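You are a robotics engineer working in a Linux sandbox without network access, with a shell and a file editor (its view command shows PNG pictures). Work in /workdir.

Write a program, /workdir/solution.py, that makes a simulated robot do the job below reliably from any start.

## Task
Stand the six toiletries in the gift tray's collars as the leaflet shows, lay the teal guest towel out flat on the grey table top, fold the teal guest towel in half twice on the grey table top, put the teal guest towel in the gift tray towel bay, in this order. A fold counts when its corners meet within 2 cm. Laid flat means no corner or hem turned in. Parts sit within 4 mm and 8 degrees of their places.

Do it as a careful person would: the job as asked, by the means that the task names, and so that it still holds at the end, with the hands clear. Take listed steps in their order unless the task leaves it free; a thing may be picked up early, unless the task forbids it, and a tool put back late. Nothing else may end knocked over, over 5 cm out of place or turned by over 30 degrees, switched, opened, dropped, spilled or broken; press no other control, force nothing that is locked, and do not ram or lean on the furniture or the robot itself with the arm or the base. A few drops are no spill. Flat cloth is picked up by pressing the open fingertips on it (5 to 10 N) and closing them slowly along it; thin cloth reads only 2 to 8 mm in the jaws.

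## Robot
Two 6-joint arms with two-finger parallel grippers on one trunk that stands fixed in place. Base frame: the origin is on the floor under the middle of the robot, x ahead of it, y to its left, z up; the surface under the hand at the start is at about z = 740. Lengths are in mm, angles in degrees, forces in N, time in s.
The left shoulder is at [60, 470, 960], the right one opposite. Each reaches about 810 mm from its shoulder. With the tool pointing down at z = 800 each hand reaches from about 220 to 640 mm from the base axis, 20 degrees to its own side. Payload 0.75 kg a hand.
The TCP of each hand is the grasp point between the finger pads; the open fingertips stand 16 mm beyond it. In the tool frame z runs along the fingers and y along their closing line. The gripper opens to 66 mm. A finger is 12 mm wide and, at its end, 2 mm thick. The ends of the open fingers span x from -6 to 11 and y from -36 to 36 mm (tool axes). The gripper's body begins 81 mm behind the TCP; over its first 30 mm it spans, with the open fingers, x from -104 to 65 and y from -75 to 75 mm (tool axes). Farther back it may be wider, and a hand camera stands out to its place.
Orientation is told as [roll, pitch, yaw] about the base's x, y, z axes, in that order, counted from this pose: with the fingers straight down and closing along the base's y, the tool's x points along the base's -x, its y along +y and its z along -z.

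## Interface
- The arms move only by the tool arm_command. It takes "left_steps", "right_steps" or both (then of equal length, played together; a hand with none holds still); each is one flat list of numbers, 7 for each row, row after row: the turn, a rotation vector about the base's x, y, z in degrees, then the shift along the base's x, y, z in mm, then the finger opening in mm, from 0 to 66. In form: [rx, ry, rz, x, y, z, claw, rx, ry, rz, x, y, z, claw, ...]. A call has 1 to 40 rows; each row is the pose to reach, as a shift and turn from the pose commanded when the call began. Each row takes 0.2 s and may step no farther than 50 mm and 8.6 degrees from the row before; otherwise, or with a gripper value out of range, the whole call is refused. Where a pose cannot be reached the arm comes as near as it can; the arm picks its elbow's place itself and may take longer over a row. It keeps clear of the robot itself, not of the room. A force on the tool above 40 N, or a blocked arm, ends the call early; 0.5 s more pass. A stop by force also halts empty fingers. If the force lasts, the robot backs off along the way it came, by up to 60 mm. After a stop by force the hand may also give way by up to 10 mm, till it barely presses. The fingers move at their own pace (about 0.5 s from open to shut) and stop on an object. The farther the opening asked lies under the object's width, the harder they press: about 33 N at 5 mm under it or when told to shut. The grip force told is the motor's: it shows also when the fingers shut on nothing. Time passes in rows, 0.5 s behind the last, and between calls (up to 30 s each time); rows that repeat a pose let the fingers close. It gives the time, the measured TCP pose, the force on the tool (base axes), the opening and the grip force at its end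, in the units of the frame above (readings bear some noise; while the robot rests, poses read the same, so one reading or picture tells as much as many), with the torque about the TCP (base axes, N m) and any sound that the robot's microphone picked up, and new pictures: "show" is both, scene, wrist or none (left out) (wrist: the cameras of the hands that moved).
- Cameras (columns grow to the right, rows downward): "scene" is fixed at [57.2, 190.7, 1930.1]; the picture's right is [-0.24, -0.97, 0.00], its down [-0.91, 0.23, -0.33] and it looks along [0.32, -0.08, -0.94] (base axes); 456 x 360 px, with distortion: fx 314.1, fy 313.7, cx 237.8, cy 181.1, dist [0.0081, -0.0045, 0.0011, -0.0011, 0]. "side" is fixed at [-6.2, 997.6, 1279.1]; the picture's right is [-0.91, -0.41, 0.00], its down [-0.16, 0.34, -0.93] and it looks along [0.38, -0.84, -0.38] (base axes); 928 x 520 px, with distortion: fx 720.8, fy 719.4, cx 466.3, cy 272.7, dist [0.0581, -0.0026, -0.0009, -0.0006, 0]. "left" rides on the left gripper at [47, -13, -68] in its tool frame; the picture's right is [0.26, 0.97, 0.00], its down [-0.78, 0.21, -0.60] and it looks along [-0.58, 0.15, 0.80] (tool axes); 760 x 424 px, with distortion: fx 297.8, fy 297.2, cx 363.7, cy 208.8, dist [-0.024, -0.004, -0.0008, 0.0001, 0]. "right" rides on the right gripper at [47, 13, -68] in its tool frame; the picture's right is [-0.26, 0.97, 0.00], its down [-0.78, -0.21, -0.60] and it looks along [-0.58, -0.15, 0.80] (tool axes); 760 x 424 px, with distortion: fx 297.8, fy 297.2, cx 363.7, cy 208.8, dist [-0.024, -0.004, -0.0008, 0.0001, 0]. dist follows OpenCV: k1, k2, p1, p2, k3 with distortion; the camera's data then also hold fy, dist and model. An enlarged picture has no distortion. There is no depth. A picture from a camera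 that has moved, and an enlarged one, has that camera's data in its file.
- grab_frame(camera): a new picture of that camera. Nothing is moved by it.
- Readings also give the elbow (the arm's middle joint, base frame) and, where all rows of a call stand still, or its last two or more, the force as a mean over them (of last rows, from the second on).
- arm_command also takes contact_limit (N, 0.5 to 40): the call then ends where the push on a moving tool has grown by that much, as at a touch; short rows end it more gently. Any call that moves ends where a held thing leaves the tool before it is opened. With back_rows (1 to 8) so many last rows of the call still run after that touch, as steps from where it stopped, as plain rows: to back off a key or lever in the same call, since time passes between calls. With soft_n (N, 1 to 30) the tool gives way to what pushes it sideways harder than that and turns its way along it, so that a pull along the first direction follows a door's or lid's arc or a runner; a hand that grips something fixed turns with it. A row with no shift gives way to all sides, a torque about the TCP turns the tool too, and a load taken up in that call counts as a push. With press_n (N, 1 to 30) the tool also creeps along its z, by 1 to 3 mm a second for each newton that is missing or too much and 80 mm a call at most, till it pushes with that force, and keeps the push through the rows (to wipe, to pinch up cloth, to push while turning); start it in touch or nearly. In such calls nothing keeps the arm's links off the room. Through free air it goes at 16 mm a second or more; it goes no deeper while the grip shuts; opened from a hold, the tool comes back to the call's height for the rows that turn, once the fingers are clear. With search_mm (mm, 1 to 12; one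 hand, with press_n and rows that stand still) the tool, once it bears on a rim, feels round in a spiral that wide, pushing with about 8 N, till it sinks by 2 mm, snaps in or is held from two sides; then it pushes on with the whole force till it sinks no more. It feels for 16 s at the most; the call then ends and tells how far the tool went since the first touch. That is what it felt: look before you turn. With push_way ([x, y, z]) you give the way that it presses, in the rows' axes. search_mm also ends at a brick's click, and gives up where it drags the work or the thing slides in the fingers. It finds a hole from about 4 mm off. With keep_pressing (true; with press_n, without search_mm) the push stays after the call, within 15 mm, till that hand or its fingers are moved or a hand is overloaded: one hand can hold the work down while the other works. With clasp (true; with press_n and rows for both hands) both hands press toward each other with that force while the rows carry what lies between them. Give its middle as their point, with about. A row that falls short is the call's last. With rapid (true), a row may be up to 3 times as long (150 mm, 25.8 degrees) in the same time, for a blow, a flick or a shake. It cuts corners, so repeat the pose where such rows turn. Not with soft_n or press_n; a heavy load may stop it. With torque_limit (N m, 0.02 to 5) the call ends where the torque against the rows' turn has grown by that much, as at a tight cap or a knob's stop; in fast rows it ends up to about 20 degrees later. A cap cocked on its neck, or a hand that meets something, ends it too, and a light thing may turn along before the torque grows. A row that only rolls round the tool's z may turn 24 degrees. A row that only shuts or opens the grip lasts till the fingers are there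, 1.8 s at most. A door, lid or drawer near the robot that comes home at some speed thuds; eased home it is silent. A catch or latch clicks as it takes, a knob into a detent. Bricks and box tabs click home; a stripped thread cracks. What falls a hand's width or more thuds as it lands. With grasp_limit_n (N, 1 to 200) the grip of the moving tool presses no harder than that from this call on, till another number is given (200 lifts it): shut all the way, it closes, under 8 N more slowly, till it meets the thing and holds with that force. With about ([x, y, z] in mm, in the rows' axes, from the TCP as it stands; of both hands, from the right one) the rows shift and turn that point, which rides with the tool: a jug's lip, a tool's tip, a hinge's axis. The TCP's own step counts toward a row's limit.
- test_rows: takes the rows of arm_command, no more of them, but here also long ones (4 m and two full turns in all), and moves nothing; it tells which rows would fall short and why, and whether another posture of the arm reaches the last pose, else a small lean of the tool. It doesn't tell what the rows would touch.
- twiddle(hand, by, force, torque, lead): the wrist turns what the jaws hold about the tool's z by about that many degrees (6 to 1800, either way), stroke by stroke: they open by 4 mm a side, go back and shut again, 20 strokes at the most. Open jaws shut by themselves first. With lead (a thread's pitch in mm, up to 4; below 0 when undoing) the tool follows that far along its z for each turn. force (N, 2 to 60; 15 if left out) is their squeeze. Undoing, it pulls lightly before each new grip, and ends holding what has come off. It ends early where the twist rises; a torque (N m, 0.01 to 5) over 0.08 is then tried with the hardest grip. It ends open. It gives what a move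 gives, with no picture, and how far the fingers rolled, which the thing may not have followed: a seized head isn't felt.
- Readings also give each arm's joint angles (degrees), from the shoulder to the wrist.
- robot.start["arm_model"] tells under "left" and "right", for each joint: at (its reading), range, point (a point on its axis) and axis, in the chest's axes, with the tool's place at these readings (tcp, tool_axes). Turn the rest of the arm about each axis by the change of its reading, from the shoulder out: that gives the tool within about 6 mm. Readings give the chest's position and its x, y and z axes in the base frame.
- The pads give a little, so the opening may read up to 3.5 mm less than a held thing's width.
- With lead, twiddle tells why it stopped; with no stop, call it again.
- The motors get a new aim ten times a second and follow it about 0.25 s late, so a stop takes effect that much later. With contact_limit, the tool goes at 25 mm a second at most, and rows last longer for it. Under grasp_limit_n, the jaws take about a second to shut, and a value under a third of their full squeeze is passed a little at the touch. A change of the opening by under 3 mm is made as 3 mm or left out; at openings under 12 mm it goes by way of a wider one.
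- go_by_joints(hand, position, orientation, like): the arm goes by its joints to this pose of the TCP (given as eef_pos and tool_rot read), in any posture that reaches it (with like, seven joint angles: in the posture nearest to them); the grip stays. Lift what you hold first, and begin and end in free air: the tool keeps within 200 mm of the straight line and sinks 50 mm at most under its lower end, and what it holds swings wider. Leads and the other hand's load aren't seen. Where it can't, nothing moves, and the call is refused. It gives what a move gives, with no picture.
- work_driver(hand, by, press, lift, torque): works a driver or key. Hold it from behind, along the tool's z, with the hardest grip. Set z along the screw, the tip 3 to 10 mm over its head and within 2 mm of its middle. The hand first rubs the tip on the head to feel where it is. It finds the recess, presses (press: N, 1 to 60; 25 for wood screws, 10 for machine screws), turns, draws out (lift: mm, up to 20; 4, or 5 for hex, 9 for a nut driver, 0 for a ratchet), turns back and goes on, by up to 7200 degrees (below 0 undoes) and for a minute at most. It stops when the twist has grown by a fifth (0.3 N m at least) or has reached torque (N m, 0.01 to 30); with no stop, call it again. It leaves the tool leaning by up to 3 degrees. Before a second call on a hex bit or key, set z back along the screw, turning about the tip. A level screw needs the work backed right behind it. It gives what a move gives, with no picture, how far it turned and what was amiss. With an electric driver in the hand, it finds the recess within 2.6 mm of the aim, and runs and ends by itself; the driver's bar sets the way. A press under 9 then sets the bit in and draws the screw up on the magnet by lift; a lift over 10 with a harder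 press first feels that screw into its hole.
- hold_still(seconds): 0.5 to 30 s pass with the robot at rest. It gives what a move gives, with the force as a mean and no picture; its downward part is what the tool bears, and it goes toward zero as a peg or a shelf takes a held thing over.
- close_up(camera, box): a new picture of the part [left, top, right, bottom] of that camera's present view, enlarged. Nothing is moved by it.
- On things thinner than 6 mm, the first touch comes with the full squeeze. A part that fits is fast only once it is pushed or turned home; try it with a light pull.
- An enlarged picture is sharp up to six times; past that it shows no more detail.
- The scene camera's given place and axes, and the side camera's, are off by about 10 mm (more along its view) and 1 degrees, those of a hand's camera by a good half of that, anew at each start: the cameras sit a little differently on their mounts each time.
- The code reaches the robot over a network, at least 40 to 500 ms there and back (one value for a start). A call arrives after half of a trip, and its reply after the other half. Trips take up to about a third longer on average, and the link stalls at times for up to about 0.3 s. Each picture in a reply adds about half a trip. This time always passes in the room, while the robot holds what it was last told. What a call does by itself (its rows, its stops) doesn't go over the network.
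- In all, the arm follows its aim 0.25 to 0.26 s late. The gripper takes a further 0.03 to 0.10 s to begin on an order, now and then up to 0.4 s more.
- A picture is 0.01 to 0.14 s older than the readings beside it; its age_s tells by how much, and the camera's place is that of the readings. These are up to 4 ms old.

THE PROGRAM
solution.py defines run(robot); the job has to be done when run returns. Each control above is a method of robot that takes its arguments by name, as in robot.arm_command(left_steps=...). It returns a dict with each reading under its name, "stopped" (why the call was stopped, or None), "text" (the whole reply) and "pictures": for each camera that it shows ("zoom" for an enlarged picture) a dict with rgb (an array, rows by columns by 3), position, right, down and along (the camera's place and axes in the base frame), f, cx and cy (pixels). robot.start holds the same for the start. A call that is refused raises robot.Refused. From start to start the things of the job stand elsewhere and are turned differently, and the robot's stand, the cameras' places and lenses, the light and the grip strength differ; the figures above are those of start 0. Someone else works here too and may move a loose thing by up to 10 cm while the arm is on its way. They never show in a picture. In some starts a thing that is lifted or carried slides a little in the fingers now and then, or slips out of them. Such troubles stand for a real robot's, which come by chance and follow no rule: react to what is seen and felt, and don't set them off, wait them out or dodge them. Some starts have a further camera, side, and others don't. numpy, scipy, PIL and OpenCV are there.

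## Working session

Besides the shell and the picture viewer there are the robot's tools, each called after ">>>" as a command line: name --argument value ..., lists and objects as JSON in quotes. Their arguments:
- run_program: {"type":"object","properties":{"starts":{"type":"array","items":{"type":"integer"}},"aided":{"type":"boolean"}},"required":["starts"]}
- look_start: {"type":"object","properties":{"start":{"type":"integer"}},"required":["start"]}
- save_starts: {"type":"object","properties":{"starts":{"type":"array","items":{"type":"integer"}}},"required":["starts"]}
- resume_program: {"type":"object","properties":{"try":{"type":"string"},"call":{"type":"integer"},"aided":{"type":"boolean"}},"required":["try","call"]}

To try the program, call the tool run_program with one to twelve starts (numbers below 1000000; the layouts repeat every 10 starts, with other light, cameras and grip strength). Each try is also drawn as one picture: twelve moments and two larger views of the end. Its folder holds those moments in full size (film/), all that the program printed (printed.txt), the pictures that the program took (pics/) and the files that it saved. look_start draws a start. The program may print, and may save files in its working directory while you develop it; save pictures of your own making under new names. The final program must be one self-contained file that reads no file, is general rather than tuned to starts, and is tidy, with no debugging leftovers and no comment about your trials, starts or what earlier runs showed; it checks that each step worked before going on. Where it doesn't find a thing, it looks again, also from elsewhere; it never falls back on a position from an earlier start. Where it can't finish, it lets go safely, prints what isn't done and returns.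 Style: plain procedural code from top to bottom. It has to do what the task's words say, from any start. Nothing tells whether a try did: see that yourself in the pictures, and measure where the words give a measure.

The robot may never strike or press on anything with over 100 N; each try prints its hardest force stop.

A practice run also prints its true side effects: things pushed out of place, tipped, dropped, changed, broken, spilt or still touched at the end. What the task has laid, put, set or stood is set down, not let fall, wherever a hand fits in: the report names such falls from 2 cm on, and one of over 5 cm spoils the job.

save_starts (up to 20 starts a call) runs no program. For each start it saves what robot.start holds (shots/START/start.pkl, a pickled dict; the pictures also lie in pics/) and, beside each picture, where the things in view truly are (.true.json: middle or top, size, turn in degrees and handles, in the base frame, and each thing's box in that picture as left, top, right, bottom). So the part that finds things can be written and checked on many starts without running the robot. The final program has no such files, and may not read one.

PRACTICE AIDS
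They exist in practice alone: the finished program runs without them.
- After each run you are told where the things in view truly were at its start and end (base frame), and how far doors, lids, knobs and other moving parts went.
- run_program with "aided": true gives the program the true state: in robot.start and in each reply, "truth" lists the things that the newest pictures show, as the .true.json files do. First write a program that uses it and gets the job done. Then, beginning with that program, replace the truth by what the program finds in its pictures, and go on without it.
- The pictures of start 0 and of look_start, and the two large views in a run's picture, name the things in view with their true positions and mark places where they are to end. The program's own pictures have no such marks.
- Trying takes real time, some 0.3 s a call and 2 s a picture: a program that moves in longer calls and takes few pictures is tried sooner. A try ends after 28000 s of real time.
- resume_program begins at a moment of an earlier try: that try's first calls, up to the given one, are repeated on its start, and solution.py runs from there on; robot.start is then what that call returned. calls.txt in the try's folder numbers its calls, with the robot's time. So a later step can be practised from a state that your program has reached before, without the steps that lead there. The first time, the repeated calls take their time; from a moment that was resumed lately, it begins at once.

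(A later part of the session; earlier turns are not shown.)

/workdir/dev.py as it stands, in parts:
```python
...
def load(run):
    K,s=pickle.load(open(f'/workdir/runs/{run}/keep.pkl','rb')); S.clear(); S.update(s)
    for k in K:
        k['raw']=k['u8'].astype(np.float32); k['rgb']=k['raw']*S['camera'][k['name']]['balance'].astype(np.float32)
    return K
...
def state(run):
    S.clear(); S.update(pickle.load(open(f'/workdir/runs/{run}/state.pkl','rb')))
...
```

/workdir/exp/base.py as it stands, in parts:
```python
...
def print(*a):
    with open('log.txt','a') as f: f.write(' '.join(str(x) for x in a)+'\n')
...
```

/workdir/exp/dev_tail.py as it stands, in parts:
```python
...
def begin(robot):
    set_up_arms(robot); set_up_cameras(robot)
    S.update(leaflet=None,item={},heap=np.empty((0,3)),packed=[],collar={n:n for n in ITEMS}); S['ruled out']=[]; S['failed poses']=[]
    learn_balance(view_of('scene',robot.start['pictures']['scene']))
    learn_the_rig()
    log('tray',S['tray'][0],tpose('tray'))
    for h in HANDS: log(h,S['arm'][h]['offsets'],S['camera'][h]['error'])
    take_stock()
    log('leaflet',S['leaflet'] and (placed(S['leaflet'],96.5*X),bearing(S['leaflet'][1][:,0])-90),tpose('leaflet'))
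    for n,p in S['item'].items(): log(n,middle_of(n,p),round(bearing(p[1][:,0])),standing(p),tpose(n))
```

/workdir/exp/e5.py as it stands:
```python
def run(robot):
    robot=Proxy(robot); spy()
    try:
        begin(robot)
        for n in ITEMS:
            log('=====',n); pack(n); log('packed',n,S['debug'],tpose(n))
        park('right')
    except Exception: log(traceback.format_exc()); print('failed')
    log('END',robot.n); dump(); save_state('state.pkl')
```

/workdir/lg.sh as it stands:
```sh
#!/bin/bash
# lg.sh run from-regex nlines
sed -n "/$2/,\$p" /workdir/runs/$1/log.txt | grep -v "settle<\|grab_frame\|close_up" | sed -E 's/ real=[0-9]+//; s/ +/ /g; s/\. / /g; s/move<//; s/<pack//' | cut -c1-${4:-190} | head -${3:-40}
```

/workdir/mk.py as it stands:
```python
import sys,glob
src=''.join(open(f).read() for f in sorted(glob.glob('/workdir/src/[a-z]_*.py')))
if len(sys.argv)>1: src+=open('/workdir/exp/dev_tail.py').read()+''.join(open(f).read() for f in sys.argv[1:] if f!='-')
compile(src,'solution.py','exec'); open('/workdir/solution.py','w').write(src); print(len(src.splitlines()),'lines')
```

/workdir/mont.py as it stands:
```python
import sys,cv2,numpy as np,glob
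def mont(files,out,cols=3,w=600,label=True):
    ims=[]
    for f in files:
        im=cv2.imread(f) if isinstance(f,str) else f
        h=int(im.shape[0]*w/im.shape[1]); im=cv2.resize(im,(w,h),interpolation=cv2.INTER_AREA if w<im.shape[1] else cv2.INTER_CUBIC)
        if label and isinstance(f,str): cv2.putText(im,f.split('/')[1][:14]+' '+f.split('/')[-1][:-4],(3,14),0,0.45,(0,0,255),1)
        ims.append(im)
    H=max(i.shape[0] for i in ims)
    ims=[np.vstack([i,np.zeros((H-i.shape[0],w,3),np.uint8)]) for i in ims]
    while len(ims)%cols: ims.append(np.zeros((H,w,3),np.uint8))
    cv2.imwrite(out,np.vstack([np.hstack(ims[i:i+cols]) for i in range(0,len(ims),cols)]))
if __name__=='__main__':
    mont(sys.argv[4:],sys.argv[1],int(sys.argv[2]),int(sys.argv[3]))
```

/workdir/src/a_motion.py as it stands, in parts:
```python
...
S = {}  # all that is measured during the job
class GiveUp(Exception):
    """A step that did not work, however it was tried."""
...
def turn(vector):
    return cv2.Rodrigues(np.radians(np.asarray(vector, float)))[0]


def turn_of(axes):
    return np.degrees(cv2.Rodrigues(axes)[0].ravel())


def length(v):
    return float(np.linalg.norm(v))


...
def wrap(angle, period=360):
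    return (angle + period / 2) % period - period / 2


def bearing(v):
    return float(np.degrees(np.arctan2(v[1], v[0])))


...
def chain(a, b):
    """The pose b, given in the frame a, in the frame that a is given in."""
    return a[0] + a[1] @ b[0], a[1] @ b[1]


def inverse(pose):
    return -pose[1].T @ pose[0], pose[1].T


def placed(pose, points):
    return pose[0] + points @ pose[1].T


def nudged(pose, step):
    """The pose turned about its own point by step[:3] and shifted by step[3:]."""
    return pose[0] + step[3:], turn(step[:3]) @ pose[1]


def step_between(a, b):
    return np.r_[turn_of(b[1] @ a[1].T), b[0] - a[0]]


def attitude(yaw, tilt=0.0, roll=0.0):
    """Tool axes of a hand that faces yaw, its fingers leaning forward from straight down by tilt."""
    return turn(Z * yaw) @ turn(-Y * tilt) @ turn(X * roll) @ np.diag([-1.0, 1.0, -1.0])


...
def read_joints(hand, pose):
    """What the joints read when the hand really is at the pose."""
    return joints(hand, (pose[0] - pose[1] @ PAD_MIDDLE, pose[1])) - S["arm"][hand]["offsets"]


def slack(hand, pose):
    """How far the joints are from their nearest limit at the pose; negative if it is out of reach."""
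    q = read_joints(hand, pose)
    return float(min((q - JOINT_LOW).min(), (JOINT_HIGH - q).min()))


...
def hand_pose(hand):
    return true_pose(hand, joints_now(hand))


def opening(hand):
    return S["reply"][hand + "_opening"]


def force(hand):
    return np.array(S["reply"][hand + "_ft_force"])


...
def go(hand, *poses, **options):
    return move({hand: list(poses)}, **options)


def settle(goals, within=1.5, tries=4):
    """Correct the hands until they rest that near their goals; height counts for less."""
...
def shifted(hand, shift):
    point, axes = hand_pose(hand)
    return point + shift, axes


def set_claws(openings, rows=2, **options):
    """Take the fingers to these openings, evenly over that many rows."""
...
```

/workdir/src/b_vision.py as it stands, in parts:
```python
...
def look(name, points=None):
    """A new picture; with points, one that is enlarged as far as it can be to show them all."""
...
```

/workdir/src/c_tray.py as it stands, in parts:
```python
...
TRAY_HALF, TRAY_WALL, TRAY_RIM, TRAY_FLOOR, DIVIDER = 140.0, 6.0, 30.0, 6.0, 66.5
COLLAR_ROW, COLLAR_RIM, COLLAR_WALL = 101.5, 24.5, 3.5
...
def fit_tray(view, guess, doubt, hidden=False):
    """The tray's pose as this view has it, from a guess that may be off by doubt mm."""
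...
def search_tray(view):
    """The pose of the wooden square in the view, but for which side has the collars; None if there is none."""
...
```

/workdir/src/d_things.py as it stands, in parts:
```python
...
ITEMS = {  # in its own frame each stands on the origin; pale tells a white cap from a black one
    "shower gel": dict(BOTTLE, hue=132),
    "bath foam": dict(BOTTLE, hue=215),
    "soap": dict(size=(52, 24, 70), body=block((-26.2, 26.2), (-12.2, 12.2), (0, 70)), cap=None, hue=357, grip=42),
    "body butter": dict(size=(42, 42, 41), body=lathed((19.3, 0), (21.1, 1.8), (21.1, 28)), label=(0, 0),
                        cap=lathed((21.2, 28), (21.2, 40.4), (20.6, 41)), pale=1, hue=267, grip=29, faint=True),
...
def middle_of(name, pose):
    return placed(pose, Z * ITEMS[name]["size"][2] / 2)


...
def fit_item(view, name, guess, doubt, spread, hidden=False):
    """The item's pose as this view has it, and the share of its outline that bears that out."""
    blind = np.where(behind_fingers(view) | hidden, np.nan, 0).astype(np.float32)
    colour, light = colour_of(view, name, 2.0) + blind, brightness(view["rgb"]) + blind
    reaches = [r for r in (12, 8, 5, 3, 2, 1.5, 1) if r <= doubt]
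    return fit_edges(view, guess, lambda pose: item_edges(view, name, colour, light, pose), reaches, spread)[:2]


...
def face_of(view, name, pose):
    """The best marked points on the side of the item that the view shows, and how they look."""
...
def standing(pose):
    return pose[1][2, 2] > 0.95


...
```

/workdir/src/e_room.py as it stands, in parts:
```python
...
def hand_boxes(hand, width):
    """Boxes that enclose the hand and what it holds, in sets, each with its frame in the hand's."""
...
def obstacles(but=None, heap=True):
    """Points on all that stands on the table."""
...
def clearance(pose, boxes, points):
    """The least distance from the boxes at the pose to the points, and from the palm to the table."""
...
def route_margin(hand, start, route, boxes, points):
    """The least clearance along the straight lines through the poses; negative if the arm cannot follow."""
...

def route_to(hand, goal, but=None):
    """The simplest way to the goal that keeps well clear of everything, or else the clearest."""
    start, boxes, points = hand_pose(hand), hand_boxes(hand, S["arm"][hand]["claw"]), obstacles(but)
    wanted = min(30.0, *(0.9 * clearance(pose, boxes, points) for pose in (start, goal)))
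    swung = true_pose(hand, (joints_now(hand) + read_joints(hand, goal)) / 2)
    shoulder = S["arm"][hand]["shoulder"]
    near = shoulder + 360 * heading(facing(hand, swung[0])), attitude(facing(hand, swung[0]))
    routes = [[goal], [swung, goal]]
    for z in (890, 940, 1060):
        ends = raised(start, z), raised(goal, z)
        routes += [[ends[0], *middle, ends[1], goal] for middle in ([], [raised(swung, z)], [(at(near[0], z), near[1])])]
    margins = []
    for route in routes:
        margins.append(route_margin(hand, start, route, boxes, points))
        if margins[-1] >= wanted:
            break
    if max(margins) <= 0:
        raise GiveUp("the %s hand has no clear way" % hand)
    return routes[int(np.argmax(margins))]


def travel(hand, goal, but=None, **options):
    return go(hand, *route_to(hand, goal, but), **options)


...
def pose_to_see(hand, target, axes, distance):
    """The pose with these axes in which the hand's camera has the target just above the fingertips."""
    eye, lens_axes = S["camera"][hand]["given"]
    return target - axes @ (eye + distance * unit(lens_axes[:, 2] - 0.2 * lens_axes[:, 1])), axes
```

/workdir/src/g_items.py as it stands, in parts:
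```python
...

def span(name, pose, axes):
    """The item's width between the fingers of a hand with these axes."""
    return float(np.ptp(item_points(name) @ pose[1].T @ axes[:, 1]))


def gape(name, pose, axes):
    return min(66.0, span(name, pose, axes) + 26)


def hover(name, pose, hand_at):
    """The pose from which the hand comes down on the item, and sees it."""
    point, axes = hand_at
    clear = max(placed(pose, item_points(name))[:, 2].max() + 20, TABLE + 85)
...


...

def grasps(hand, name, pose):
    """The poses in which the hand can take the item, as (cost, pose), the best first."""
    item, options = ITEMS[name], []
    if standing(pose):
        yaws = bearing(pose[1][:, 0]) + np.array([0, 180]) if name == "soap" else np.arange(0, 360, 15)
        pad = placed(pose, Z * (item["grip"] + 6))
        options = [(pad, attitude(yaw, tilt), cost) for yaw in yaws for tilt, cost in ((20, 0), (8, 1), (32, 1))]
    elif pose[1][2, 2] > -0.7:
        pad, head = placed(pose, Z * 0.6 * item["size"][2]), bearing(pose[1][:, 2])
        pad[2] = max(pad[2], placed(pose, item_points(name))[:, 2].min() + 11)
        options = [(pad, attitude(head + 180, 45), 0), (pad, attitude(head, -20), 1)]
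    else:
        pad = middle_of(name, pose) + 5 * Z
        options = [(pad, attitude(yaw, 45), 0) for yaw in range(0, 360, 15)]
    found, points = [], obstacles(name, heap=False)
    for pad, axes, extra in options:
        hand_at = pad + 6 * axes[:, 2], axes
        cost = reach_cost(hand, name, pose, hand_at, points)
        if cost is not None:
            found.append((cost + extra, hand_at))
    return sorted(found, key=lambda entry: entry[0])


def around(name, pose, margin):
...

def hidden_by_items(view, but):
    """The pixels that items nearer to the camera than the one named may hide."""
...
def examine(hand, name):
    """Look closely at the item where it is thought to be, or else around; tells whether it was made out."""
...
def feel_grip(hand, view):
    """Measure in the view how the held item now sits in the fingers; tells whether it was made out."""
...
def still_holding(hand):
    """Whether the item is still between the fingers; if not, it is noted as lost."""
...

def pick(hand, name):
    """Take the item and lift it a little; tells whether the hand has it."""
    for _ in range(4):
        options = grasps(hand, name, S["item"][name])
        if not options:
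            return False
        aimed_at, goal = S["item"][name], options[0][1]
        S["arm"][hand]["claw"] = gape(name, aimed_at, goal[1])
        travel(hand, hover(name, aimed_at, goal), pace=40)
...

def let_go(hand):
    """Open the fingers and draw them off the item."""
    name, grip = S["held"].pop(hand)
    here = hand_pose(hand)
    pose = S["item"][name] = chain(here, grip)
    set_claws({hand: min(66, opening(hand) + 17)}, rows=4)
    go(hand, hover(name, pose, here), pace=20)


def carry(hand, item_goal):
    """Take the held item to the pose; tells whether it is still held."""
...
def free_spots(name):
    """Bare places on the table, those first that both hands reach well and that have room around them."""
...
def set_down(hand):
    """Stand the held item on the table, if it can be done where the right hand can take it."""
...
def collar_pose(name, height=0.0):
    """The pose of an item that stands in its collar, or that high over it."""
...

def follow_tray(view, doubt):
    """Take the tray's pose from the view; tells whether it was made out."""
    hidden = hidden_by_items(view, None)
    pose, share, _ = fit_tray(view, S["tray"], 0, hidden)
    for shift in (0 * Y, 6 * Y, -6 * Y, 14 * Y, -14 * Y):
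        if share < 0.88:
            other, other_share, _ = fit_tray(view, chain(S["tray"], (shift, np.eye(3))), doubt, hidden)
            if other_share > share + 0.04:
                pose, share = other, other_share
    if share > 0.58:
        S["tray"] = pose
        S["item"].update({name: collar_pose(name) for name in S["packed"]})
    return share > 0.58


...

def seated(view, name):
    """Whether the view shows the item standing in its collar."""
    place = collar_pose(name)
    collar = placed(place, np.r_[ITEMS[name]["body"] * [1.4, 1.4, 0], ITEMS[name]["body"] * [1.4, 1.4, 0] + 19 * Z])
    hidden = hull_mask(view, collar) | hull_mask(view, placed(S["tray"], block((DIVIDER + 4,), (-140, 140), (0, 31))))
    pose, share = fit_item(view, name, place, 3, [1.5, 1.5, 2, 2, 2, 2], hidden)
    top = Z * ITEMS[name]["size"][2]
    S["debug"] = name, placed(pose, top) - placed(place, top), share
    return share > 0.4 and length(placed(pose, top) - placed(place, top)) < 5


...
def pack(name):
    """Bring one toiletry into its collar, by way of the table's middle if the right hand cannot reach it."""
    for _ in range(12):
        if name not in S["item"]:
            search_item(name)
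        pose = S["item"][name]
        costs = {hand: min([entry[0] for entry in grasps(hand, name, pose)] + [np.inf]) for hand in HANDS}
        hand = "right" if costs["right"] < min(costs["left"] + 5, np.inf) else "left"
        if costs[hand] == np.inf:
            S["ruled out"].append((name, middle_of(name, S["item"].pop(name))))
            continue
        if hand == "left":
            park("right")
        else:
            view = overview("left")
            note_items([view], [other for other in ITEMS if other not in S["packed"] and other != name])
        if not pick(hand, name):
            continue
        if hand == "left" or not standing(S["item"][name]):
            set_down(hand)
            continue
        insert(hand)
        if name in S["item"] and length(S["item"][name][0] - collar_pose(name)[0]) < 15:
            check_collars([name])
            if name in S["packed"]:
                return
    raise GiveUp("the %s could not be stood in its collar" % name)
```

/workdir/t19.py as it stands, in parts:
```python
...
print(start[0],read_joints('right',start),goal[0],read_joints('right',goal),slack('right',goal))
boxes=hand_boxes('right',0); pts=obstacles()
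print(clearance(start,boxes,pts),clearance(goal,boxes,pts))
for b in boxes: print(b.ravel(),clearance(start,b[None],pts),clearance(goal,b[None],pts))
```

```bash
cd /workdir && cat > sub.py <<'E'
def sub(f,a,b):
    s=open(f).read(); assert s.count(a)==1,(f,a,s.count(a)); open(f,'w').write(s.replace(a,b))
def cut(f,a,z,b):
    s=open(f).read(); i=s.index(a); j=s.index(z,i+1) if z else len(s); open(f,'w').write(s[:i]+b+s[j:])
E
python3 - <<'E'
from sub import *
g='src/g_items.py'
cut(g,'''    if standing(pose):
        yaws =''','''    elif pose[1][2, 2] > -0.7''','''    if standing(pose):
        yaws = [(yaw, 0) for yaw in range(0, 360, 15)]
        if name == "soap":
            yaws = [(bearing(pose[1][:, 0]) + yaw, 7 * bool(yaw % 180)) for yaw in range(0, 360, 90)]
        by_towel = (np.linalg.norm((S["heap"] - pose[0])[:, :2], axis=1) < item["size"][0] / 2 + 30).any()
        pad = placed(pose, Z * (6 + (min(item["size"][2] - 12, 55) if by_towel else item["grip"])))
        options = [(pad, attitude(yaw, tilt), cost + more) for yaw, more in yaws
                   for tilt, cost in ((20, 0), (8, 1), (32, 1))]
''')
cut(g,'def pick(hand','def let_go','''def approach(hand, name):
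    """Hover over the item until it is where it was thought to be; gives the pose to take it in, or None."""
    for _ in range(4):
        options = grasps(hand, name, S["item"][name])
        if not options:
            return None
        aimed_at, goal = S["item"][name], options[0][1]
        S["arm"][hand]["claw"] = gape(name, aimed_at, goal[1])
        travel(hand, hover(name, aimed_at, goal), pace=40)
        seen = examine(hand, name)
        change = step_between(aimed_at, S["item"][name])
        like = [option for _, option in grasps(hand, name, S["item"][name])
                if length(turn_of(option[1] @ goal[1].T)) < 16]
        if seen and like and length(change[3:]) < 12 and length(change[:2]) < 10:
            return min(like, key=lambda option: length(turn_of(option[1] @ goal[1].T)))
    S["ruled out"].append((name, middle_of(name, S["item"].pop(name))))
    return None


def pick(hand, name):
    """Take the item and lift it a little; tells whether the hand has it."""
    goal = approach(hand, name)
    if goal is None:
        return False
    settle({hand: hover(name, S["item"][name], goal)}, within=3)
    stopped = go(hand, goal, pace=14)
    settle({hand: goal}, within=2.5)
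    pose, share = fit_item(look(hand, around(name, S["item"][name], 15)), name, S["item"][name], 5, [0.3, 0.3, 5, 4, 4, 1])
    off = (middle_of(name, pose) - middle_of(name, S["item"][name])) @ goal[1]
    if stopped or length(hand_pose(hand)[0] - goal[0]) > 7:
        S["failed poses"].append(goal)
    elif share > 0.35 and abs(off[0]) < 3.5 and abs(off[1]) < 6:
        gaping = S["arm"][hand]["claw"]
        set_claws({hand: 0}, rows=7)
        here = hand_pose(hand)
        if standing(pose):
            broadside = name == "soap" and span(name, pose, here[1]) > 45
            pose = pose[0], turn(Z * (bearing(np.cross(here[1][:, 1], Z)) + 90 * broadside))
        grip = chain(inverse(here), pose)
        grip = grip[0] - Y * middle_of(name, grip)[1], grip[1]
        with_cloth = opening(hand) > span(name, grip, np.eye(3)) - 0.6 and goal not in S["failed poses"]
        if not with_cloth:
            S["held"][hand], S["face"] = (name, grip), face_of(look(hand), name, chain(here, grip))
            go(hand, shifted(hand, 35 * Z), pace=18)
            return still_holding(hand)
        S["failed poses"].append(goal)
        set_claws({hand: gaping}, rows=4)
    go(hand, hover(name, pose, hand_pose(hand)), pace=20)
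    return False


''')
sub(g,''' - 0.6 and goal not in S["failed poses"]
        if not with_cloth:''',''' - 0.6
        if not (with_cloth and by_towel(name)):''')
sub(g,'''        by_towel = (np.linalg.norm((S["heap"] - pose[0])[:, :2], axis=1) < item["size"][0] / 2 + 30).any()
''','')
sub(g,'if by_towel else','if by_towel(name, pose) else')
sub(g,'by_towel(name)):','by_towel(name, pose)):')
sub(g,'def grasps(hand','''def by_towel(name, pose):
    return (np.linalg.norm((S["heap"] - pose[0])[:, :2], axis=1) < ITEMS[name]["size"][0] / 2 + 30).any()


def grasps(hand''')
cut(g,'def follow_tray','def seated','''def follow_tray(view, doubt, firmly=False):
    """Take the tray's pose from the view; tells whether it was made out, and if asked, firmly both ways."""
    hidden = hidden_by_items(view, None)
    best = fit_tray(view, S["tray"], 0, hidden)
    for shift in (0 * Y, 6 * Y, -6 * Y, 14 * Y, -14 * Y):
        if best[1] < 0.88:
            other = fit_tray(view, chain(S["tray"], (shift, np.eye(3))), doubt, hidden)
            best = other if other[1] > best[1] + 0.04 else best
    pose, share, firmness = best
    if share < 0.58 or (firmly and np.diag(np.linalg.inv(firmness + np.diag([4] * 3 + [0.04] * 3)))[3:5].max() > 0.5):
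        return False
    S["tray"] = pose
    S["item"].update({name: collar_pose(name) for name in S["packed"]})
    return True


def regain_tray():
    """Find the tray again from high above."""
    for yaw, aside in ((30, 0), (-20, 110), (70, -110), (10, -110), (50, 110)):
        axes = attitude(yaw, -5)
        travel("right", pose_to_see("right", S["tray"][0] + aside * axes[:, 1], axes, 440), pace=30)
        if "right" in S["held"] and not still_holding("right"):
            return
        view, last = look("right"), S["tray"]
        for guess in (last, search_tray(view) or last):
            S["tray"] = guess[0], turn(Z * wrap(bearing(guess[1][:, 0]) - bearing(last[1][:, 0]), 90)) @ last[1]
            if follow_tray(view, 30, firmly=True):
                return
        S["tray"] = last
    raise GiveUp("the gift tray is no longer to be seen")


def sight_collar(hand):
    """Hold the item beside its collar and measure the tray; gives the view, or None if the item was lost."""
    name = S["held"][hand][0]
    for _ in range(3):
        for aside in ((20, -30, 0), (0, -45, 0), (-30, 0, 0)):
            point, axes = collar_pose(name, 48)
            pose = point + S["tray"][1] @ aside, axes
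            if clearance(chain(pose, inverse(S["held"][hand][1])), hand_boxes(hand, opening(hand)), obstacles()) > 3:
                if not carry(hand, pose):
                    return None
                view = look(hand)
                if follow_tray(view, 8, firmly=True):
                    return view
        regain_tray()
        if hand not in S["held"]:
            return None
    raise GiveUp("the collar of the %s cannot be seen" % name)


def lower_into_collar(hand, aside):
    """Bring the held item straight down into its collar, or back up if it meets the rim; tells whether it is in."""
    name, grip = S["held"][hand]

    def over_rim(height):
        return chain(chain(collar_pose(name, COLLAR_RIM - TRAY_FLOOR + height), (aside, np.eye(3))), inverse(grip))

    for _ in range(5):
        settle({hand: over_rim(12)}, within=1.2)
        go(hand, over_rim(5), pace=4)
        if length((chain(hand_pose(hand), grip)[0] - chain(over_rim(5), grip)[0])[:2]) < 1.2:
            break
    free = max(force(hand)[2], 2)
    for height, lag, push in ((-5, 4, 3.5), (-11, 4.5, 5), (TRAY_FLOOR - COLLAR_RIM - 1, 7, 40)):
        go(hand, over_rim(height), pace=4)
        if hand_pose(hand)[0][2] - over_rim(height)[0][2] > lag or force(hand)[2] > free + push:
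            go(hand, over_rim(20), pace=10)
            return False
    return True


def insert(hand):
    """Stand the held item in its collar, or else back on the table."""
    name, upright = S["held"][hand]
    for _ in range(7):
        view = sight_collar(hand)
        if view is None:
            return
        if not feel_grip(hand, view) or length(step_between(upright, S["held"][hand][1])[:3]) > 5:
            break
        go(hand, chain(collar_pose(name, 34), inverse(S["held"][hand][1])), pace=12)
        view, tray = look(hand), S["tray"]
        if not still_holding(hand):
            return
        feel_grip(hand, view)
        if not follow_tray(view, 3) or length(S["tray"][0] - tray[0]) > 5:
            continue
        S["tray"] = nudged(tray, step_between(tray, S["tray"]) / 2)
        home = lower_into_collar(hand, FEELERS[S["misses"].count(name) % len(FEELERS)])
        if not still_holding(hand):
            return
        if home:
            let_go(hand)
            return
        S["misses"].append(name)
    set_down(hand)


''')
sub(g,'''def span(name''','''FEELERS = np.array([[0, 0, 0], [-1.8, 0, 0], [1.8, 0, 0], [0, 1.5, 0], [0, -1.5, 0], [0, 0, 0], [-3.4, 0, 0],
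                    [3.4, 0, 0], [-1.8, 1.3, 0], [1.8, -1.3, 0], [-1.8, -1.3, 0], [1.8, 1.3, 0]])  # aims after a miss


def span(name''')
sub(g,'''        if hand == "left" or not standing(S["item"][name]):''','''        if hand == "left" or not standing(S["item"][name]) or opening(hand) > 46:''')
e='src/e_room.py'
cut(e,'''    margins = []
    for route in routes:''','def travel','''    margins = []
    for route in routes:
        margins.append(route_margin(hand, start, route, boxes, points))
        if margins[-1] >= max(wanted, 1):
            break
    if max(margins) < 0 or clearance(goal, boxes, obstacles(heap=False)) <= 0:
        raise GiveUp("the %s hand has no clear way" % hand)
    return routes[len(margins) - 1 - int(np.argmax(margins[::-1]))]


''')
sub(e,'def route_to(hand, goal, but=None):','def route_to(hand, goal):')
sub(e,'''obstacles(but)
    wanted''','''obstacles()
    wanted''')
sub(e,'''def travel(hand, goal, but=None, **options):
    return go(hand, *route_to(hand, goal, but), **options)''','''def travel(hand, goal, **options):
    return go(hand, *route_to(hand, goal), **options)''')
sub('exp/dev_tail.py','''S['failed poses']=[]''','''S['failed poses']=[]; S['misses']=[]''')
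E
grep -n "travel(.*but" src/*.py; python3 mk.py exp/e5.py
```

```text
1592 lines
```

>>> run_program --starts '[0,1,2,3,6,8]' --aided true

```text
start 0: the program ran to its end; ended at 413 s after 302 calls; force stops 0; side effects: none; picture: runs/012_start0/film.png
truly, at the start (base frame, mm): small shower gel bottle middle [404.0, 226.0, 783.0], turned 6.0 degrees; small bath foam bottle middle [337.0, 403.0, 783.0], turned -108.0 degrees; rose soap carton middle [345.0, 283.0, 775.0], turned -160.0 degrees; body butter jar middle [664.0, 196.0, 760.0], turned 5.0 degrees; lip balm stick middle [549.0, 191.0, 773.0], turned -90.0 degrees; bath oil vial middle [565.0, 140.0, 772.0], turned -149.0 degrees; teal guest towel middle [350.0, -66.0, 762.0], its own corners [[333.0, 12.0, 743.0], [299.0, -99.0, 747.0], [292.0, -217.0, 749.0], [383.0, 17.0, 746.0]], 25% lying open; grey table top top [528.0, -100.0, 740.0], turned 90.0 degrees; gift tray towel bay top [328.0, -410.0, 746.0], turned 90.0 degrees; gift tray middle [363.0, -410.0, 755.0], turned -90.0 degrees; gift set leaflet middle [665.0, -140.0, 873.0], turned -96.0 degrees; folded orange t-shirt middle [369.0, 1030.0, 791.0], turned -90.0 degrees; folded orange t-shirt middle [370.0, 1025.0, 771.0], turned -89.0 degrees; folded orange t-shirt middle [368.0, 1032.0, 750.0], turned -91.0 degrees
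truly, at the end (base frame, mm): small shower gel bottle middle [463.0, -298.0, 789.0], turned -10.0 degrees; small bath foam bottle middle [463.0, -339.0, 789.0], turned -119.0 degrees; rose soap carton middle [462.0, -392.0, 781.0], turned 90.0 degrees; body butter jar middle [462.0, -451.0, 766.0], turned -44.0 degrees; lip balm stick middle [462.0, -495.0, 779.0], turned -118.0 degrees; bath oil vial middle [461.0, -526.0, 778.0], turned 153.0 degrees; teal guest towel middle [350.0, -66.0, 762.0], its own corners [[333.0, 12.0, 743.0], [299.0, -99.0, 747.0], [292.0, -217.0, 749.0], [383.0, 17.0, 746.0]], 25% lying open; grey table top top [528.0, -100.0, 740.0], turned 90.0 degrees; gift tray towel bay top [325.0, -410.0, 746.0], turned 90.0 degrees; gift tray middle [360.0, -410.0, 755.0], turned -90.0 degrees

start 1: the program ran to its end; ended at 441 s after 308 calls; force stops 0; side effects: none; picture: runs/012_start1/film.png
truly, at the start (base frame, mm): small shower gel bottle middle [383.0, 390.0, 783.0], turned 75.0 degrees; small bath foam bottle middle [301.0, 250.0, 783.0], turned -65.0 degrees; rose soap carton middle [551.0, 297.0, 775.0], turned 161.0 degrees; body butter jar middle [328.0, 551.0, 760.0], turned -42.0 degrees; lip balm stick middle [395.0, 243.0, 773.0], turned -49.0 degrees; bath oil vial middle [421.0, 338.0, 772.0], turned -77.0 degrees; teal guest towel middle [494.0, 59.0, 763.0], its own corners [[453.0, 135.0, 743.0], [442.0, 30.0, 743.0], [499.0, -85.0, 743.0], [501.0, 133.0, 751.0]], 22% lying open; grey table top top [578.0, 50.0, 740.0], turned 90.0 degrees; gift tray towel bay top [378.0, -260.0, 746.0], turned 90.0 degrees; gift tray middle [413.0, -260.0, 755.0], turned -90.0 degrees
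truly, at the end (base frame, mm): small shower gel bottle middle [512.0, -151.0, 789.0], turned 117.0 degrees; small bath foam bottle middle [511.0, -192.0, 789.0], turned 13.0 degrees; rose soap carton middle [510.0, -245.0, 781.0], turned 90.0 degrees; body butter jar middle [510.0, -304.0, 766.0], turned 10.0 degrees; lip balm stick middle [511.0, -348.0, 779.0], turned -49.0 degrees; bath oil vial middle [510.0, -379.0, 778.0], turned -63.0 degrees; teal guest towel middle [494.0, 59.0, 763.0], its own corners [[453.0, 135.0, 743.0], [442.0, 30.0, 743.0], [499.0, -85.0, 743.0], [501.0, 133.0, 751.0]], 22% lying open; grey table top top [578.0, 50.0, 740.0], turned 90.0 degrees; gift tray towel bay top [374.0, -263.0, 746.0], turned 90.0 degrees; gift tray middle [409.0, -263.0, 755.0], turned -90.0 degrees

start 2: the program ran to its end; ended at 259 s after 188 calls; force stops 0; side effects: gift soap is still touched; picture: runs/012_start2/film.png
truly, at the start (base frame, mm): small shower gel bottle middle [459.0, 267.0, 783.0], turned -23.0 degrees; small bath foam bottle middle [376.0, 422.0, 783.0], turned -178.0 degrees; rose soap carton middle [388.0, 277.0, 775.0], turned 26.0 degrees; body butter jar middle [587.0, 319.0, 760.0], turned -4.0 degrees; lip balm stick middle [432.0, 26.0, 773.0], turned 161.0 degrees; bath oil vial middle [316.0, 249.0, 772.0], turned -89.0 degrees; teal guest towel middle [466.0, -22.0, 765.0], its own corners [[398.0, 113.0, 743.0], [397.0, -35.0, 744.0], [368.0, -99.0, 743.0], [525.0, 56.0, 766.0]], 25% lying open; grey table top top [528.0, -100.0, 740.0], turned 90.0 degrees; gift tray towel bay top [328.0, -410.0, 746.0], turned 90.0 degrees; gift tray middle [363.0, -410.0, 755.0], turned -90.0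 degrees
truly, at the end (base frame, mm): small shower gel bottle middle [462.0, -296.0, 789.0], turned -22.0 degrees; small bath foam bottle middle [462.0, -336.0, 789.0], turned 152.0 degrees; rose soap carton middle [260.0, -406.0, 809.0], turned -114.0 degrees; body butter jar middle [587.0, 319.0, 760.0], turned -4.0 degrees; lip balm stick middle [432.0, 26.0, 773.0], turned 161.0 degrees; bath oil vial middle [316.0, 249.0, 772.0], turned -89.0 degrees; teal guest towel middle [466.0, -22.0, 765.0], its own corners [[398.0, 113.0, 743.0], [397.0, -35.0, 744.0], [368.0, -99.0, 743.0], [525.0, 56.0, 766.0]], 25% lying open; grey table top top [528.0, -100.0, 740.0], turned 90.0 degrees; gift tray towel bay top [326.0, -410.0, 746.0], turned 90.0 degrees; gift tray middle [361.0, -410.0, 755.0], turned -90.0 degrees
failed

start 3: the program ran to its end; ended at 457 s after 292 calls; force stops 0; side effects: none; picture: runs/012_start3/film.png
truly, at the start (base frame, mm): small shower gel bottle middle [376.0, 194.0, 783.0], turned -1.0 degrees; small bath foam bottle middle [289.0, 106.0, 783.0], turned 83.0 degrees; rose soap carton middle [463.0, 451.0, 775.0], turned -19.0 degrees; body butter jar middle [371.0, 474.0, 760.0], turned -73.0 degrees; lip balm stick middle [327.0, 321.0, 773.0], turned -27.0 degrees; bath oil vial middle [456.0, 303.0, 772.0], turned -76.0 degrees; teal guest towel middle [413.0, 78.0, 764.0], its own corners [[409.0, 170.0, 743.0], [353.0, 70.0, 743.0], [336.0, -48.0, 745.0], [441.0, 131.0, 785.0]], 23% lying open; grey table top top [528.0, 0.0, 740.0], turned 90.0 degrees; gift tray towel bay top [328.0, -310.0, 746.0], turned 90.0 degrees; gift tray middle [363.0, -310.0, 755.0], turned -90.0 degrees
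truly, at the end (base frame, mm): small shower gel bottle middle [464.0, -198.0, 789.0], turned 57.0 degrees; small bath foam bottle middle [466.0, -238.0, 789.0], turned 98.0 degrees; rose soap carton middle [466.0, -292.0, 781.0], turned -90.0 degrees; body butter jar middle [466.0, -351.0, 766.0], turned -104.0 degrees; lip balm stick middle [465.0, -395.0, 779.0], turned -27.0 degrees; bath oil vial middle [465.0, -426.0, 778.0], turned -46.0 degrees; teal guest towel middle [413.0, 78.0, 764.0], its own corners [[409.0, 170.0, 743.0], [353.0, 70.0, 743.0], [336.0, -48.0, 745.0], [441.0, 131.0, 785.0]], 23% lying open; grey table top top [528.0, 0.0, 740.0], turned 90.0 degrees; gift tray towel bay top [328.0, -310.0, 746.0], turned 90.0 degrees; gift tray middle [363.0, -310.0, 755.0], turned -90.0 degrees

start 6: the program ran to its end; ended at 441 s after 325 calls; force stops 0; side effects: none; picture: runs/012_start6/film.png
truly, at the start (base frame, mm): small shower gel bottle middle [350.0, 229.0, 783.0], turned -61.0 degrees; small bath foam bottle middle [420.0, 474.0, 783.0], turned -28.0 degrees; rose soap carton middle [550.0, 139.0, 775.0], turned -123.0 degrees; body butter jar middle [353.0, 147.0, 760.0], turned 10.0 degrees; lip balm stick middle [657.0, 324.0, 773.0], turned -133.0 degrees; bath oil vial middle [437.0, 264.0, 772.0], turned 11.0 degrees; teal guest towel middle [467.0, 1.0, 763.0], its own corners [[428.0, 80.0, 743.0], [416.0, -29.0, 743.0], [480.0, -146.0, 744.0], [485.0, 84.0, 751.0]], 22% lying open; grey table top top [628.0, 0.0, 740.0], turned 90.0 degrees; gift tray towel bay top [428.0, -310.0, 746.0], turned 90.0 degrees; gift tray middle [463.0, -310.0, 755.0], turned -90.0 degrees
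truly, at the end (base frame, mm): small shower gel bottle middle [565.0, -198.0, 789.0], turned -46.0 degrees; small bath foam bottle middle [565.0, -238.0, 789.0], turned -60.0 degrees; rose soap carton middle [566.0, -292.0, 781.0], turned -90.0 degrees; body butter jar middle [566.0, -351.0, 766.0], turned 57.0 degrees; lip balm stick middle [566.0, -395.0, 779.0], turned -148.0 degrees; bath oil vial middle [566.0, -425.0, 778.0], turned 11.0 degrees; teal guest towel middle [467.0, 1.0, 763.0], its own corners [[428.0, 80.0, 743.0], [416.0, -29.0, 743.0], [480.0, -146.0, 744.0], [485.0, 84.0, 751.0]], 22% lying open; grey table top top [628.0, 0.0, 740.0], turned 90.0 degrees; gift tray towel bay top [429.0, -310.0, 746.0], turned 90.0 degrees; gift tray middle [464.0, -310.0, 755.0], turned -90.0 degrees

start 8: the program ran to its end; ended at 403 s after 296 calls; force stops 0; side effects: none; picture: runs/012_start8/film.png
truly, at the start (base frame, mm): small shower gel bottle middle [365.0, 186.0, 783.0], turned 171.0 degrees; small bath foam bottle middle [486.0, 189.0, 783.0], turned 138.0 degrees; rose soap carton middle [456.0, 260.0, 775.0], turned -11.0 degrees; body butter jar middle [483.0, 16.0, 760.0], turned 115.0 degrees; lip balm stick middle [462.0, 317.0, 773.0], turned 52.0 degrees; bath oil vial middle [294.0, 125.0, 772.0], turned 94.0 degrees; teal guest towel middle [362.0, -147.0, 764.0], its own corners [[359.0, -67.0, 743.0], [306.0, -154.0, 743.0], [308.0, -286.0, 743.0], [415.0, -75.0, 753.0]], 23% lying open; grey table top top [528.0, -150.0, 740.0], turned 90.0 degrees; gift tray towel bay top [328.0, -460.0, 746.0], turned 90.0 degrees; gift tray middle [363.0, -460.0, 755.0], turned -90.0 degrees; gift set leaflet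 middle [708.0, -93.0, 873.0], turned -81.0 degrees
truly, at the end (base frame, mm): small shower gel bottle middle [467.0, -349.0, 789.0], turned -171.0 degrees; small bath foam bottle middle [466.0, -388.0, 789.0], turned 167.0 degrees; rose soap carton middle [467.0, -441.0, 781.0], turned -90.0 degrees; body butter jar middle [467.0, -501.0, 766.0], turned 160.0 degrees; lip balm stick middle [466.0, -544.0, 779.0], turned 2.0 degrees; bath oil vial middle [467.0, -576.0, 778.0], turned 110.0 degrees; teal guest towel middle [362.0, -147.0, 764.0], its own corners [[359.0, -67.0, 743.0], [306.0, -154.0, 743.0], [308.0, -286.0, 743.0], [415.0, -75.0, 753.0]], 23% lying open; grey table top top [528.0, -150.0, 740.0], turned 90.0 degrees; gift tray towel bay top [329.0, -461.0, 746.0], turned 90.0 degrees; gift tray middle [364.0, -461.0, 755.0], turned -90.0 degrees
```

```bash
cd /workdir && ./lg.sh 012_start2 "===== soap" 100 170 | tail -52 | grep -v "^ *\(~\|File\|log\)" | cut -c1-150 | awk 'NR<12 || NR>32'
```

```text
#136 t=188 travel<park r n=7 [ 294.6 -486.8 1043.6] F=[ 1 2.3 -5.5] o=43.7 g=0.2 
#137 t=190 travel<approach l n=9 [371.3 273.7 822.7] F=[-6.2 4.4 2 ] o=51.5 g=0.1 
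 fit soap examine share=0.98 step=[-1.2 0.1 -1.5 0.4 -1 -0.7] mid=[390 279.1 774.1] tilt=0.4 true=[388 277 775 26 0.]
#140 t=193 pick l n=4 [388.4 283.2 780.6] F=[-6.7 3 3.2] o=51.5 g=0.1 
 fit soap pick share=0.91 step=[ 0 -0.2 -0.1 -0.2 -0.1 0.6] mid=[389.7 278.9 774.8] tilt=0.5 true=[388 277 775 26 0.]
#143 t=196 set_claws<pick l n=7 [391.1 278.4 780.8] F=[-3.3 3.4 2.5] o=23.0 g=32.0 
#145 t=198 pick l n=2 [391.2 277.5 814.4] F=[ 0 -0.1 -6.8] o=23.0 g=33.3 
#146 t=204 travel<carry l n=28 [296.1 64.1 808.2] F=[ 0.7 -1.4 2.7] o=23.0 g=32.9 
 track soap match=0.92 step=[ 0 0 0 0 0 -0.2] err_rel_tray=[ 2.5 -2 -3 ] true=[ 295 65 803 -105 3.]
#149 t=208 set_down l n=5 [294.5 59.2 780.7] F=[ 0.6 -0.7 3.6] o=23.0 g=32.5 
#150 t=210 set_claws<let_go<set_down l n=4 [294.4 59.3 780.3] F=[0.1 1.8 2.9] o=40.2 g=0.1 
#177 t=248 travel<overview r n=5 [ 255.6 -329.1 1067.5] F=[-4 -4.2 -4.7] o=65.5 g=0.0 
#179 t=250 travel<overview l n=5 [ 256.6 330.1 1069.7] F=[-4.7 3.8 -5.1] o=40.2 g=0.1 
#181 t=252 travel<approach r n=9 [ 261.5 -412.7 831.7] F=[2.2 1.3 3 ] o=65.5 g=0.0 
 fit soap examine share=0.71 step=[-6.5 4 0.7 1 -0.5 7.8] mid=[ 261.3 -405.2 767.7] tilt=90.6 true=[ 257 -406 772 -114 72.]
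#184 t=255 pick r n=5 [ 266.1 -406.7 762.1] F=[0.8 1 3 ] o=65.5 g=0.1 
 fit soap pick share=0.47 step=[ 0 0.1 -0.1 -1.3 0.4 -0.6] mid=[ 260 -404.8 767.1] tilt=90.7 true=[ 257 -406 772 -114 72.]
#186 t=257 set_claws<pick r n=7 [ 265.9 -406.5 761.1] F=[-0.7 0.3 4 ] o=53.0 g=32.8 
#188 t=259 pick r n=2 [ 268.1 -406.1 797.2] F=[-1.4 -1.8 -6 ] o=53.0 g=33.1 
Traceback (most recent call last):
<run_path>.GiveUp: there is no room to set the soap down

END 188
```

```bash
cd /workdir && ./lg.sh 012_start2 "#151 " 100 170 | grep -v "tray share" | head -18 | cut -c1-170
```

```text
#151 t=211 let_go<set_down l n=3 [298.7 72.9 824.6] F=[ 3.4 -7.8 -3.7] o=40.2 g=0.0 
#152 t=214 travel<overview l n=14 [ 258.4 324.9 1077.3] F=[-0.4 -1.4 -4.3] o=40.2 g=0.1 
#154 t=218 travel<approach r n=15 [291.4 34.6 813 ] F=[-5.4 -9.6 0.9] o=50.3 g=0.1 
 fit soap examine share=0.99 step=[-0.4 -0.1 -0.2 0.1 3 0.5] mid=[294.8 63.1 775.5] tilt=0.4 true=[ 293 60 775 -105 0.]
#157 t=221 pick r n=4 [294.4 67.8 784.9] F=[ -5.2 -10.9 2.6] o=50.3 g=0.2 
 fit soap pick share=0.96 step=[ 0.3 0.2 0.2 -0.2 -0.4 0.4] mid=[294.7 62.5 775.8] tilt=0.1 true=[ 293 60 775 -105 0.]
#160 t=224 set_claws<pick r n=7 [295 63.7 780.1] F=[0.1 2.3 3.1] o=23.0 g=32.7 
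#162 t=226 pick r n=2 [295 63.7 808 ] F=[-0.9 -0.3 -5.6] o=23.0 g=33.1 
#163 t=232 travel<carry r n=27 [ 484.1 -413.3 845.5] F=[1.2 0 3.4] o=23.0 g=32.5 
#165 t=233 travel<carry r n=1 [ 466.8 -426.9 834.1] F=[10.6 -0.6 -4 ] o=23.0 g=32.1 
#167 t=234 travel<carry r n=2 [ 437.5 -386.3 833.7] F=[ 9 -0.6 -3.6] o=23.0 g=32.6 
#169 t=237 travel<regain_tray r n=11 [ 263.3 -430.5 1072.4] F=[-0.1 -2 -5.1] o=23.0 g=32.8 
#171 t=239 travel<carry r n=11 [ 342.4 -423.6 981.1] F=[1.4 0.8 0.4] o=0.0 g=24.9 stopped in row 5 (right hand): the held thing left the tool; the commanded pose is now t
#172 t=241 set_claws<still_holding<carry<sight_collar r n=2 [ 342.4 -424.6 981.1] F=[ 0.4 -1.6 -0.3] o=65.5 g=0.1 
#173 t=243 travel<park r n=9 [ 294.3 -488.5 1041 ] F=[ 0.1 1 -3.5] o=65.5 g=0.0 
#174 t=244 travel<overview l n=1 [ 252.2 329 1064.6] F=[ 4.2 -4.5 3.2] o=40.2 g=0.1 
#176 t=246 travel<park l n=5 [ 294.3 489 1038.6] F=[ 0.7 -0.5 3 ] o=40.2 g=0.0 
#177 t=248 travel<overview r n=5 [ 255.6 -329.1 1067.5] F=[-4 -4.2 -4.7] o=65.5 g=0.0 
```

```bash
cd /workdir && sed -n '/#163 /,/#169 /p' runs/012_start2/log.txt | grep "tray share\|grab" | sed -E 's/ +/ /g' | cut -c1-90; for s in 0 1 3 6 8; do echo $s $(grep -c "travel<carry<sight" runs/012_start$s/log.txt) $(grep -c "regain" runs/012_start$s/log.txt) $(grep -c "set_claws<pick" runs/012_start$s/log.txt) $(python3 -c "
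import pickle;print(pickle.load(open('runs/012_start$s/state.pkl','rb'))['misses'])"); done; ls runs/012_start2/pics | grep png | tail -14 | tr '\n' ' '
```

```text
#164 grab_frame right look<sight_collar<insert<pack
 tray share=1.00 step=[-0. -0. -0.1 -0.7 2. -2.2] at=[ 365. -405. 738.9] [0. 0.2 0.7] true
#166 grab_frame right look<sight_collar<insert<pack
 tray share=1.00 step=[-0. -0.1 -0.1 -0.2 0.1 -0.6] at=[ 365.5 -406.8 740.5] [0. 0.2 0.7] 
#168 grab_frame right look<sight_collar<insert<pack
 tray share=0.91 step=[ 0. 0. -0. 0.5 -0. -1.4] at=[ 366.2 -406.9 739.7] [0.1 0.3 0.7] tru
0 0 0 12 []
1 0 0 13 []
3 0 0 11 []
6 0 0 13 []
8 0 0 10 []
181_left.png 184_right.png 188_right.png 190_right.png 194_right.png 196_right.png 198_right.png 200_right.png 206_left.png 209_right.png 211_left.png 213_zoom.png 216_right.png 219_right.png 
```

```bash
cd /workdir && python3 -c "
from mont import mont
import cv2
mont([cv2.imread(f'runs/012_start2/pics/{n}.png') for n in ('194_right','196_right','198_right','200_right','213_zoom','219_right')],'v/a.png',3,500)"
```

```text
(no output)
```

View /workdir/v/a.png

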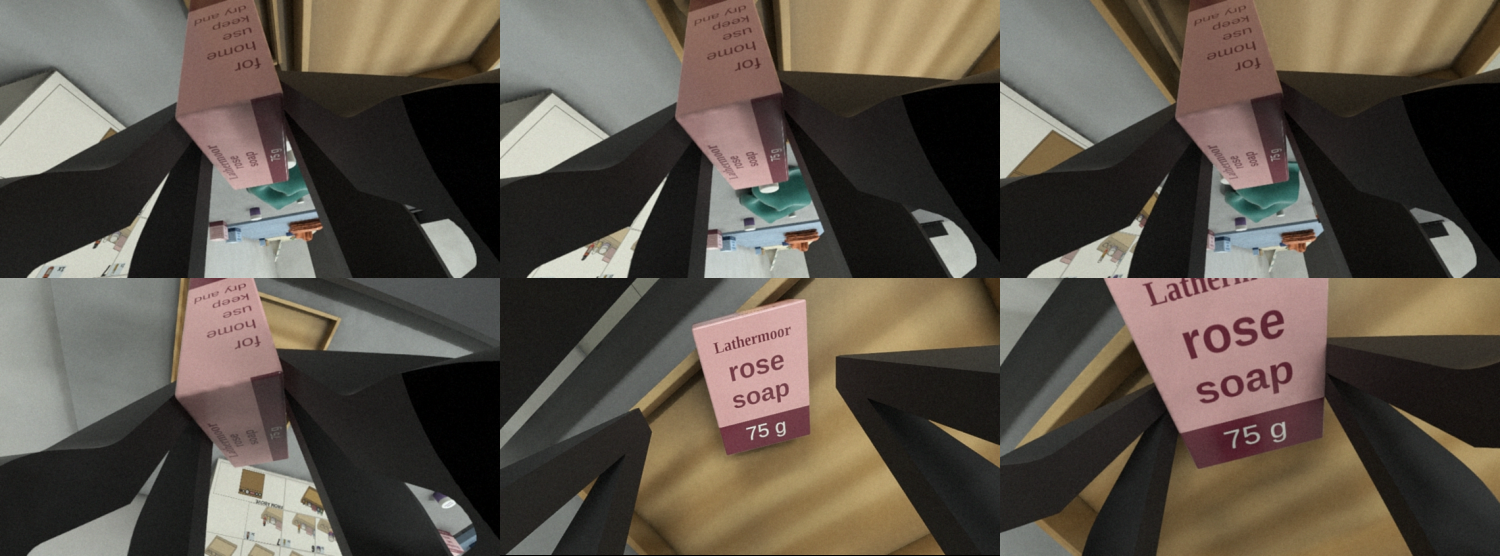

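```bash
cd /workdir && cat > t32.py <<'E'
exec(open('dev.py').read())
state('012_start2'); hand='right'; name,grip=S['held'][hand]
print(grip[0],turn_of(grip[1]), 'hand z in item',inverse(grip)[1][:,2],inverse(grip)[0])
points=obstacles(name,heap=False)
sp=free_spots(name); print(len(sp),sp[:3])
for spot in sp[:400:100]:
  for yaw in range(0,360,45):
    pose=spot,turn(Z*yaw); h=chain(pose,inverse(grip))
    print(spot,yaw,round(slack(hand,h)),round(slack(hand,hover(name,pose,h))),round(clearance(h,hand_boxes(None,66),points)),read_joints(hand,h).round(),end='\n') if spot is sp[0] or spot is sp[200] else 0
E
python3 t32.py
```

```text
[40.71  0.12  8.14] [-76.96 -87.71  54.55] hand z in item [ 0.12 -0.93 -0.34] [ 0.78 -5.92 41.09]
754 [array([339.63,  45.  , 740.  ]), array([339.63,   0.  , 740.  ]), array([339.63, -15.  , 740.  ])]
[339.63  45.   740.  ] 0 -20 -23 0 [ 70.  98. -90. -45. 143. 134.]
[339.63  45.   740.  ] 45 -21 -18 3 [ 79.  99. -90. -66. 113. 109.]
[339.63  45.   740.  ] 90 8 15 3 [ 80.  70. -24. -89.  66. 132.]
[339.63  45.   740.  ] 135 -1 -1 3 [  66.   58.    6. -163.   46.  171.]
[339.63  45.   740.  ] 180 15 24 3 [  47.   63.   -7.  111.   54. -146.]
[339.63  45.   740.  ] 225 -13 -10 0 [  42.   91.  -70.   66.   94. -112.]
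[339.63  45.   740.  ] 270 -21 -17 0 [  49.   99.  -90.   53.  132. -120.]
[339.63  45.   740.  ] 315 -30 -33 3 [  59.   98.  -90.   12.  153. -165.]
[279.63 165.   740.  ] 0 -25 -28 0 [ 77.  97. -90. -39. 148. 141.]
[279.63 165.   740.  ] 45 -20 -17 3 [ 85.  98. -90. -65. 119. 111.]
[279.63 165.   740.  ] 90 -22 -19 3 [ 88. 100. -90. -74.  79.  96.]
[279.63 165.   740.  ] 135 10 19 3 [  78.   68.  -21. -135.   36.  148.]
[279.63 165.   740.  ] 180 8 17 3 [  61.   70.  -26.  116.   40. -137.]
[279.63 165.   740.  ] 225 -22 -18 0 [ 54. 100. -90.  69.  87. -98.]
[279.63 165.   740.  ] 270 -20 -17 3 [  58.   98.  -90.   59.  125. -114.]
[279.63 165.   740.  ] 315 -28 -31 0 [  67.   97.  -90.   26.  151. -150.]
```

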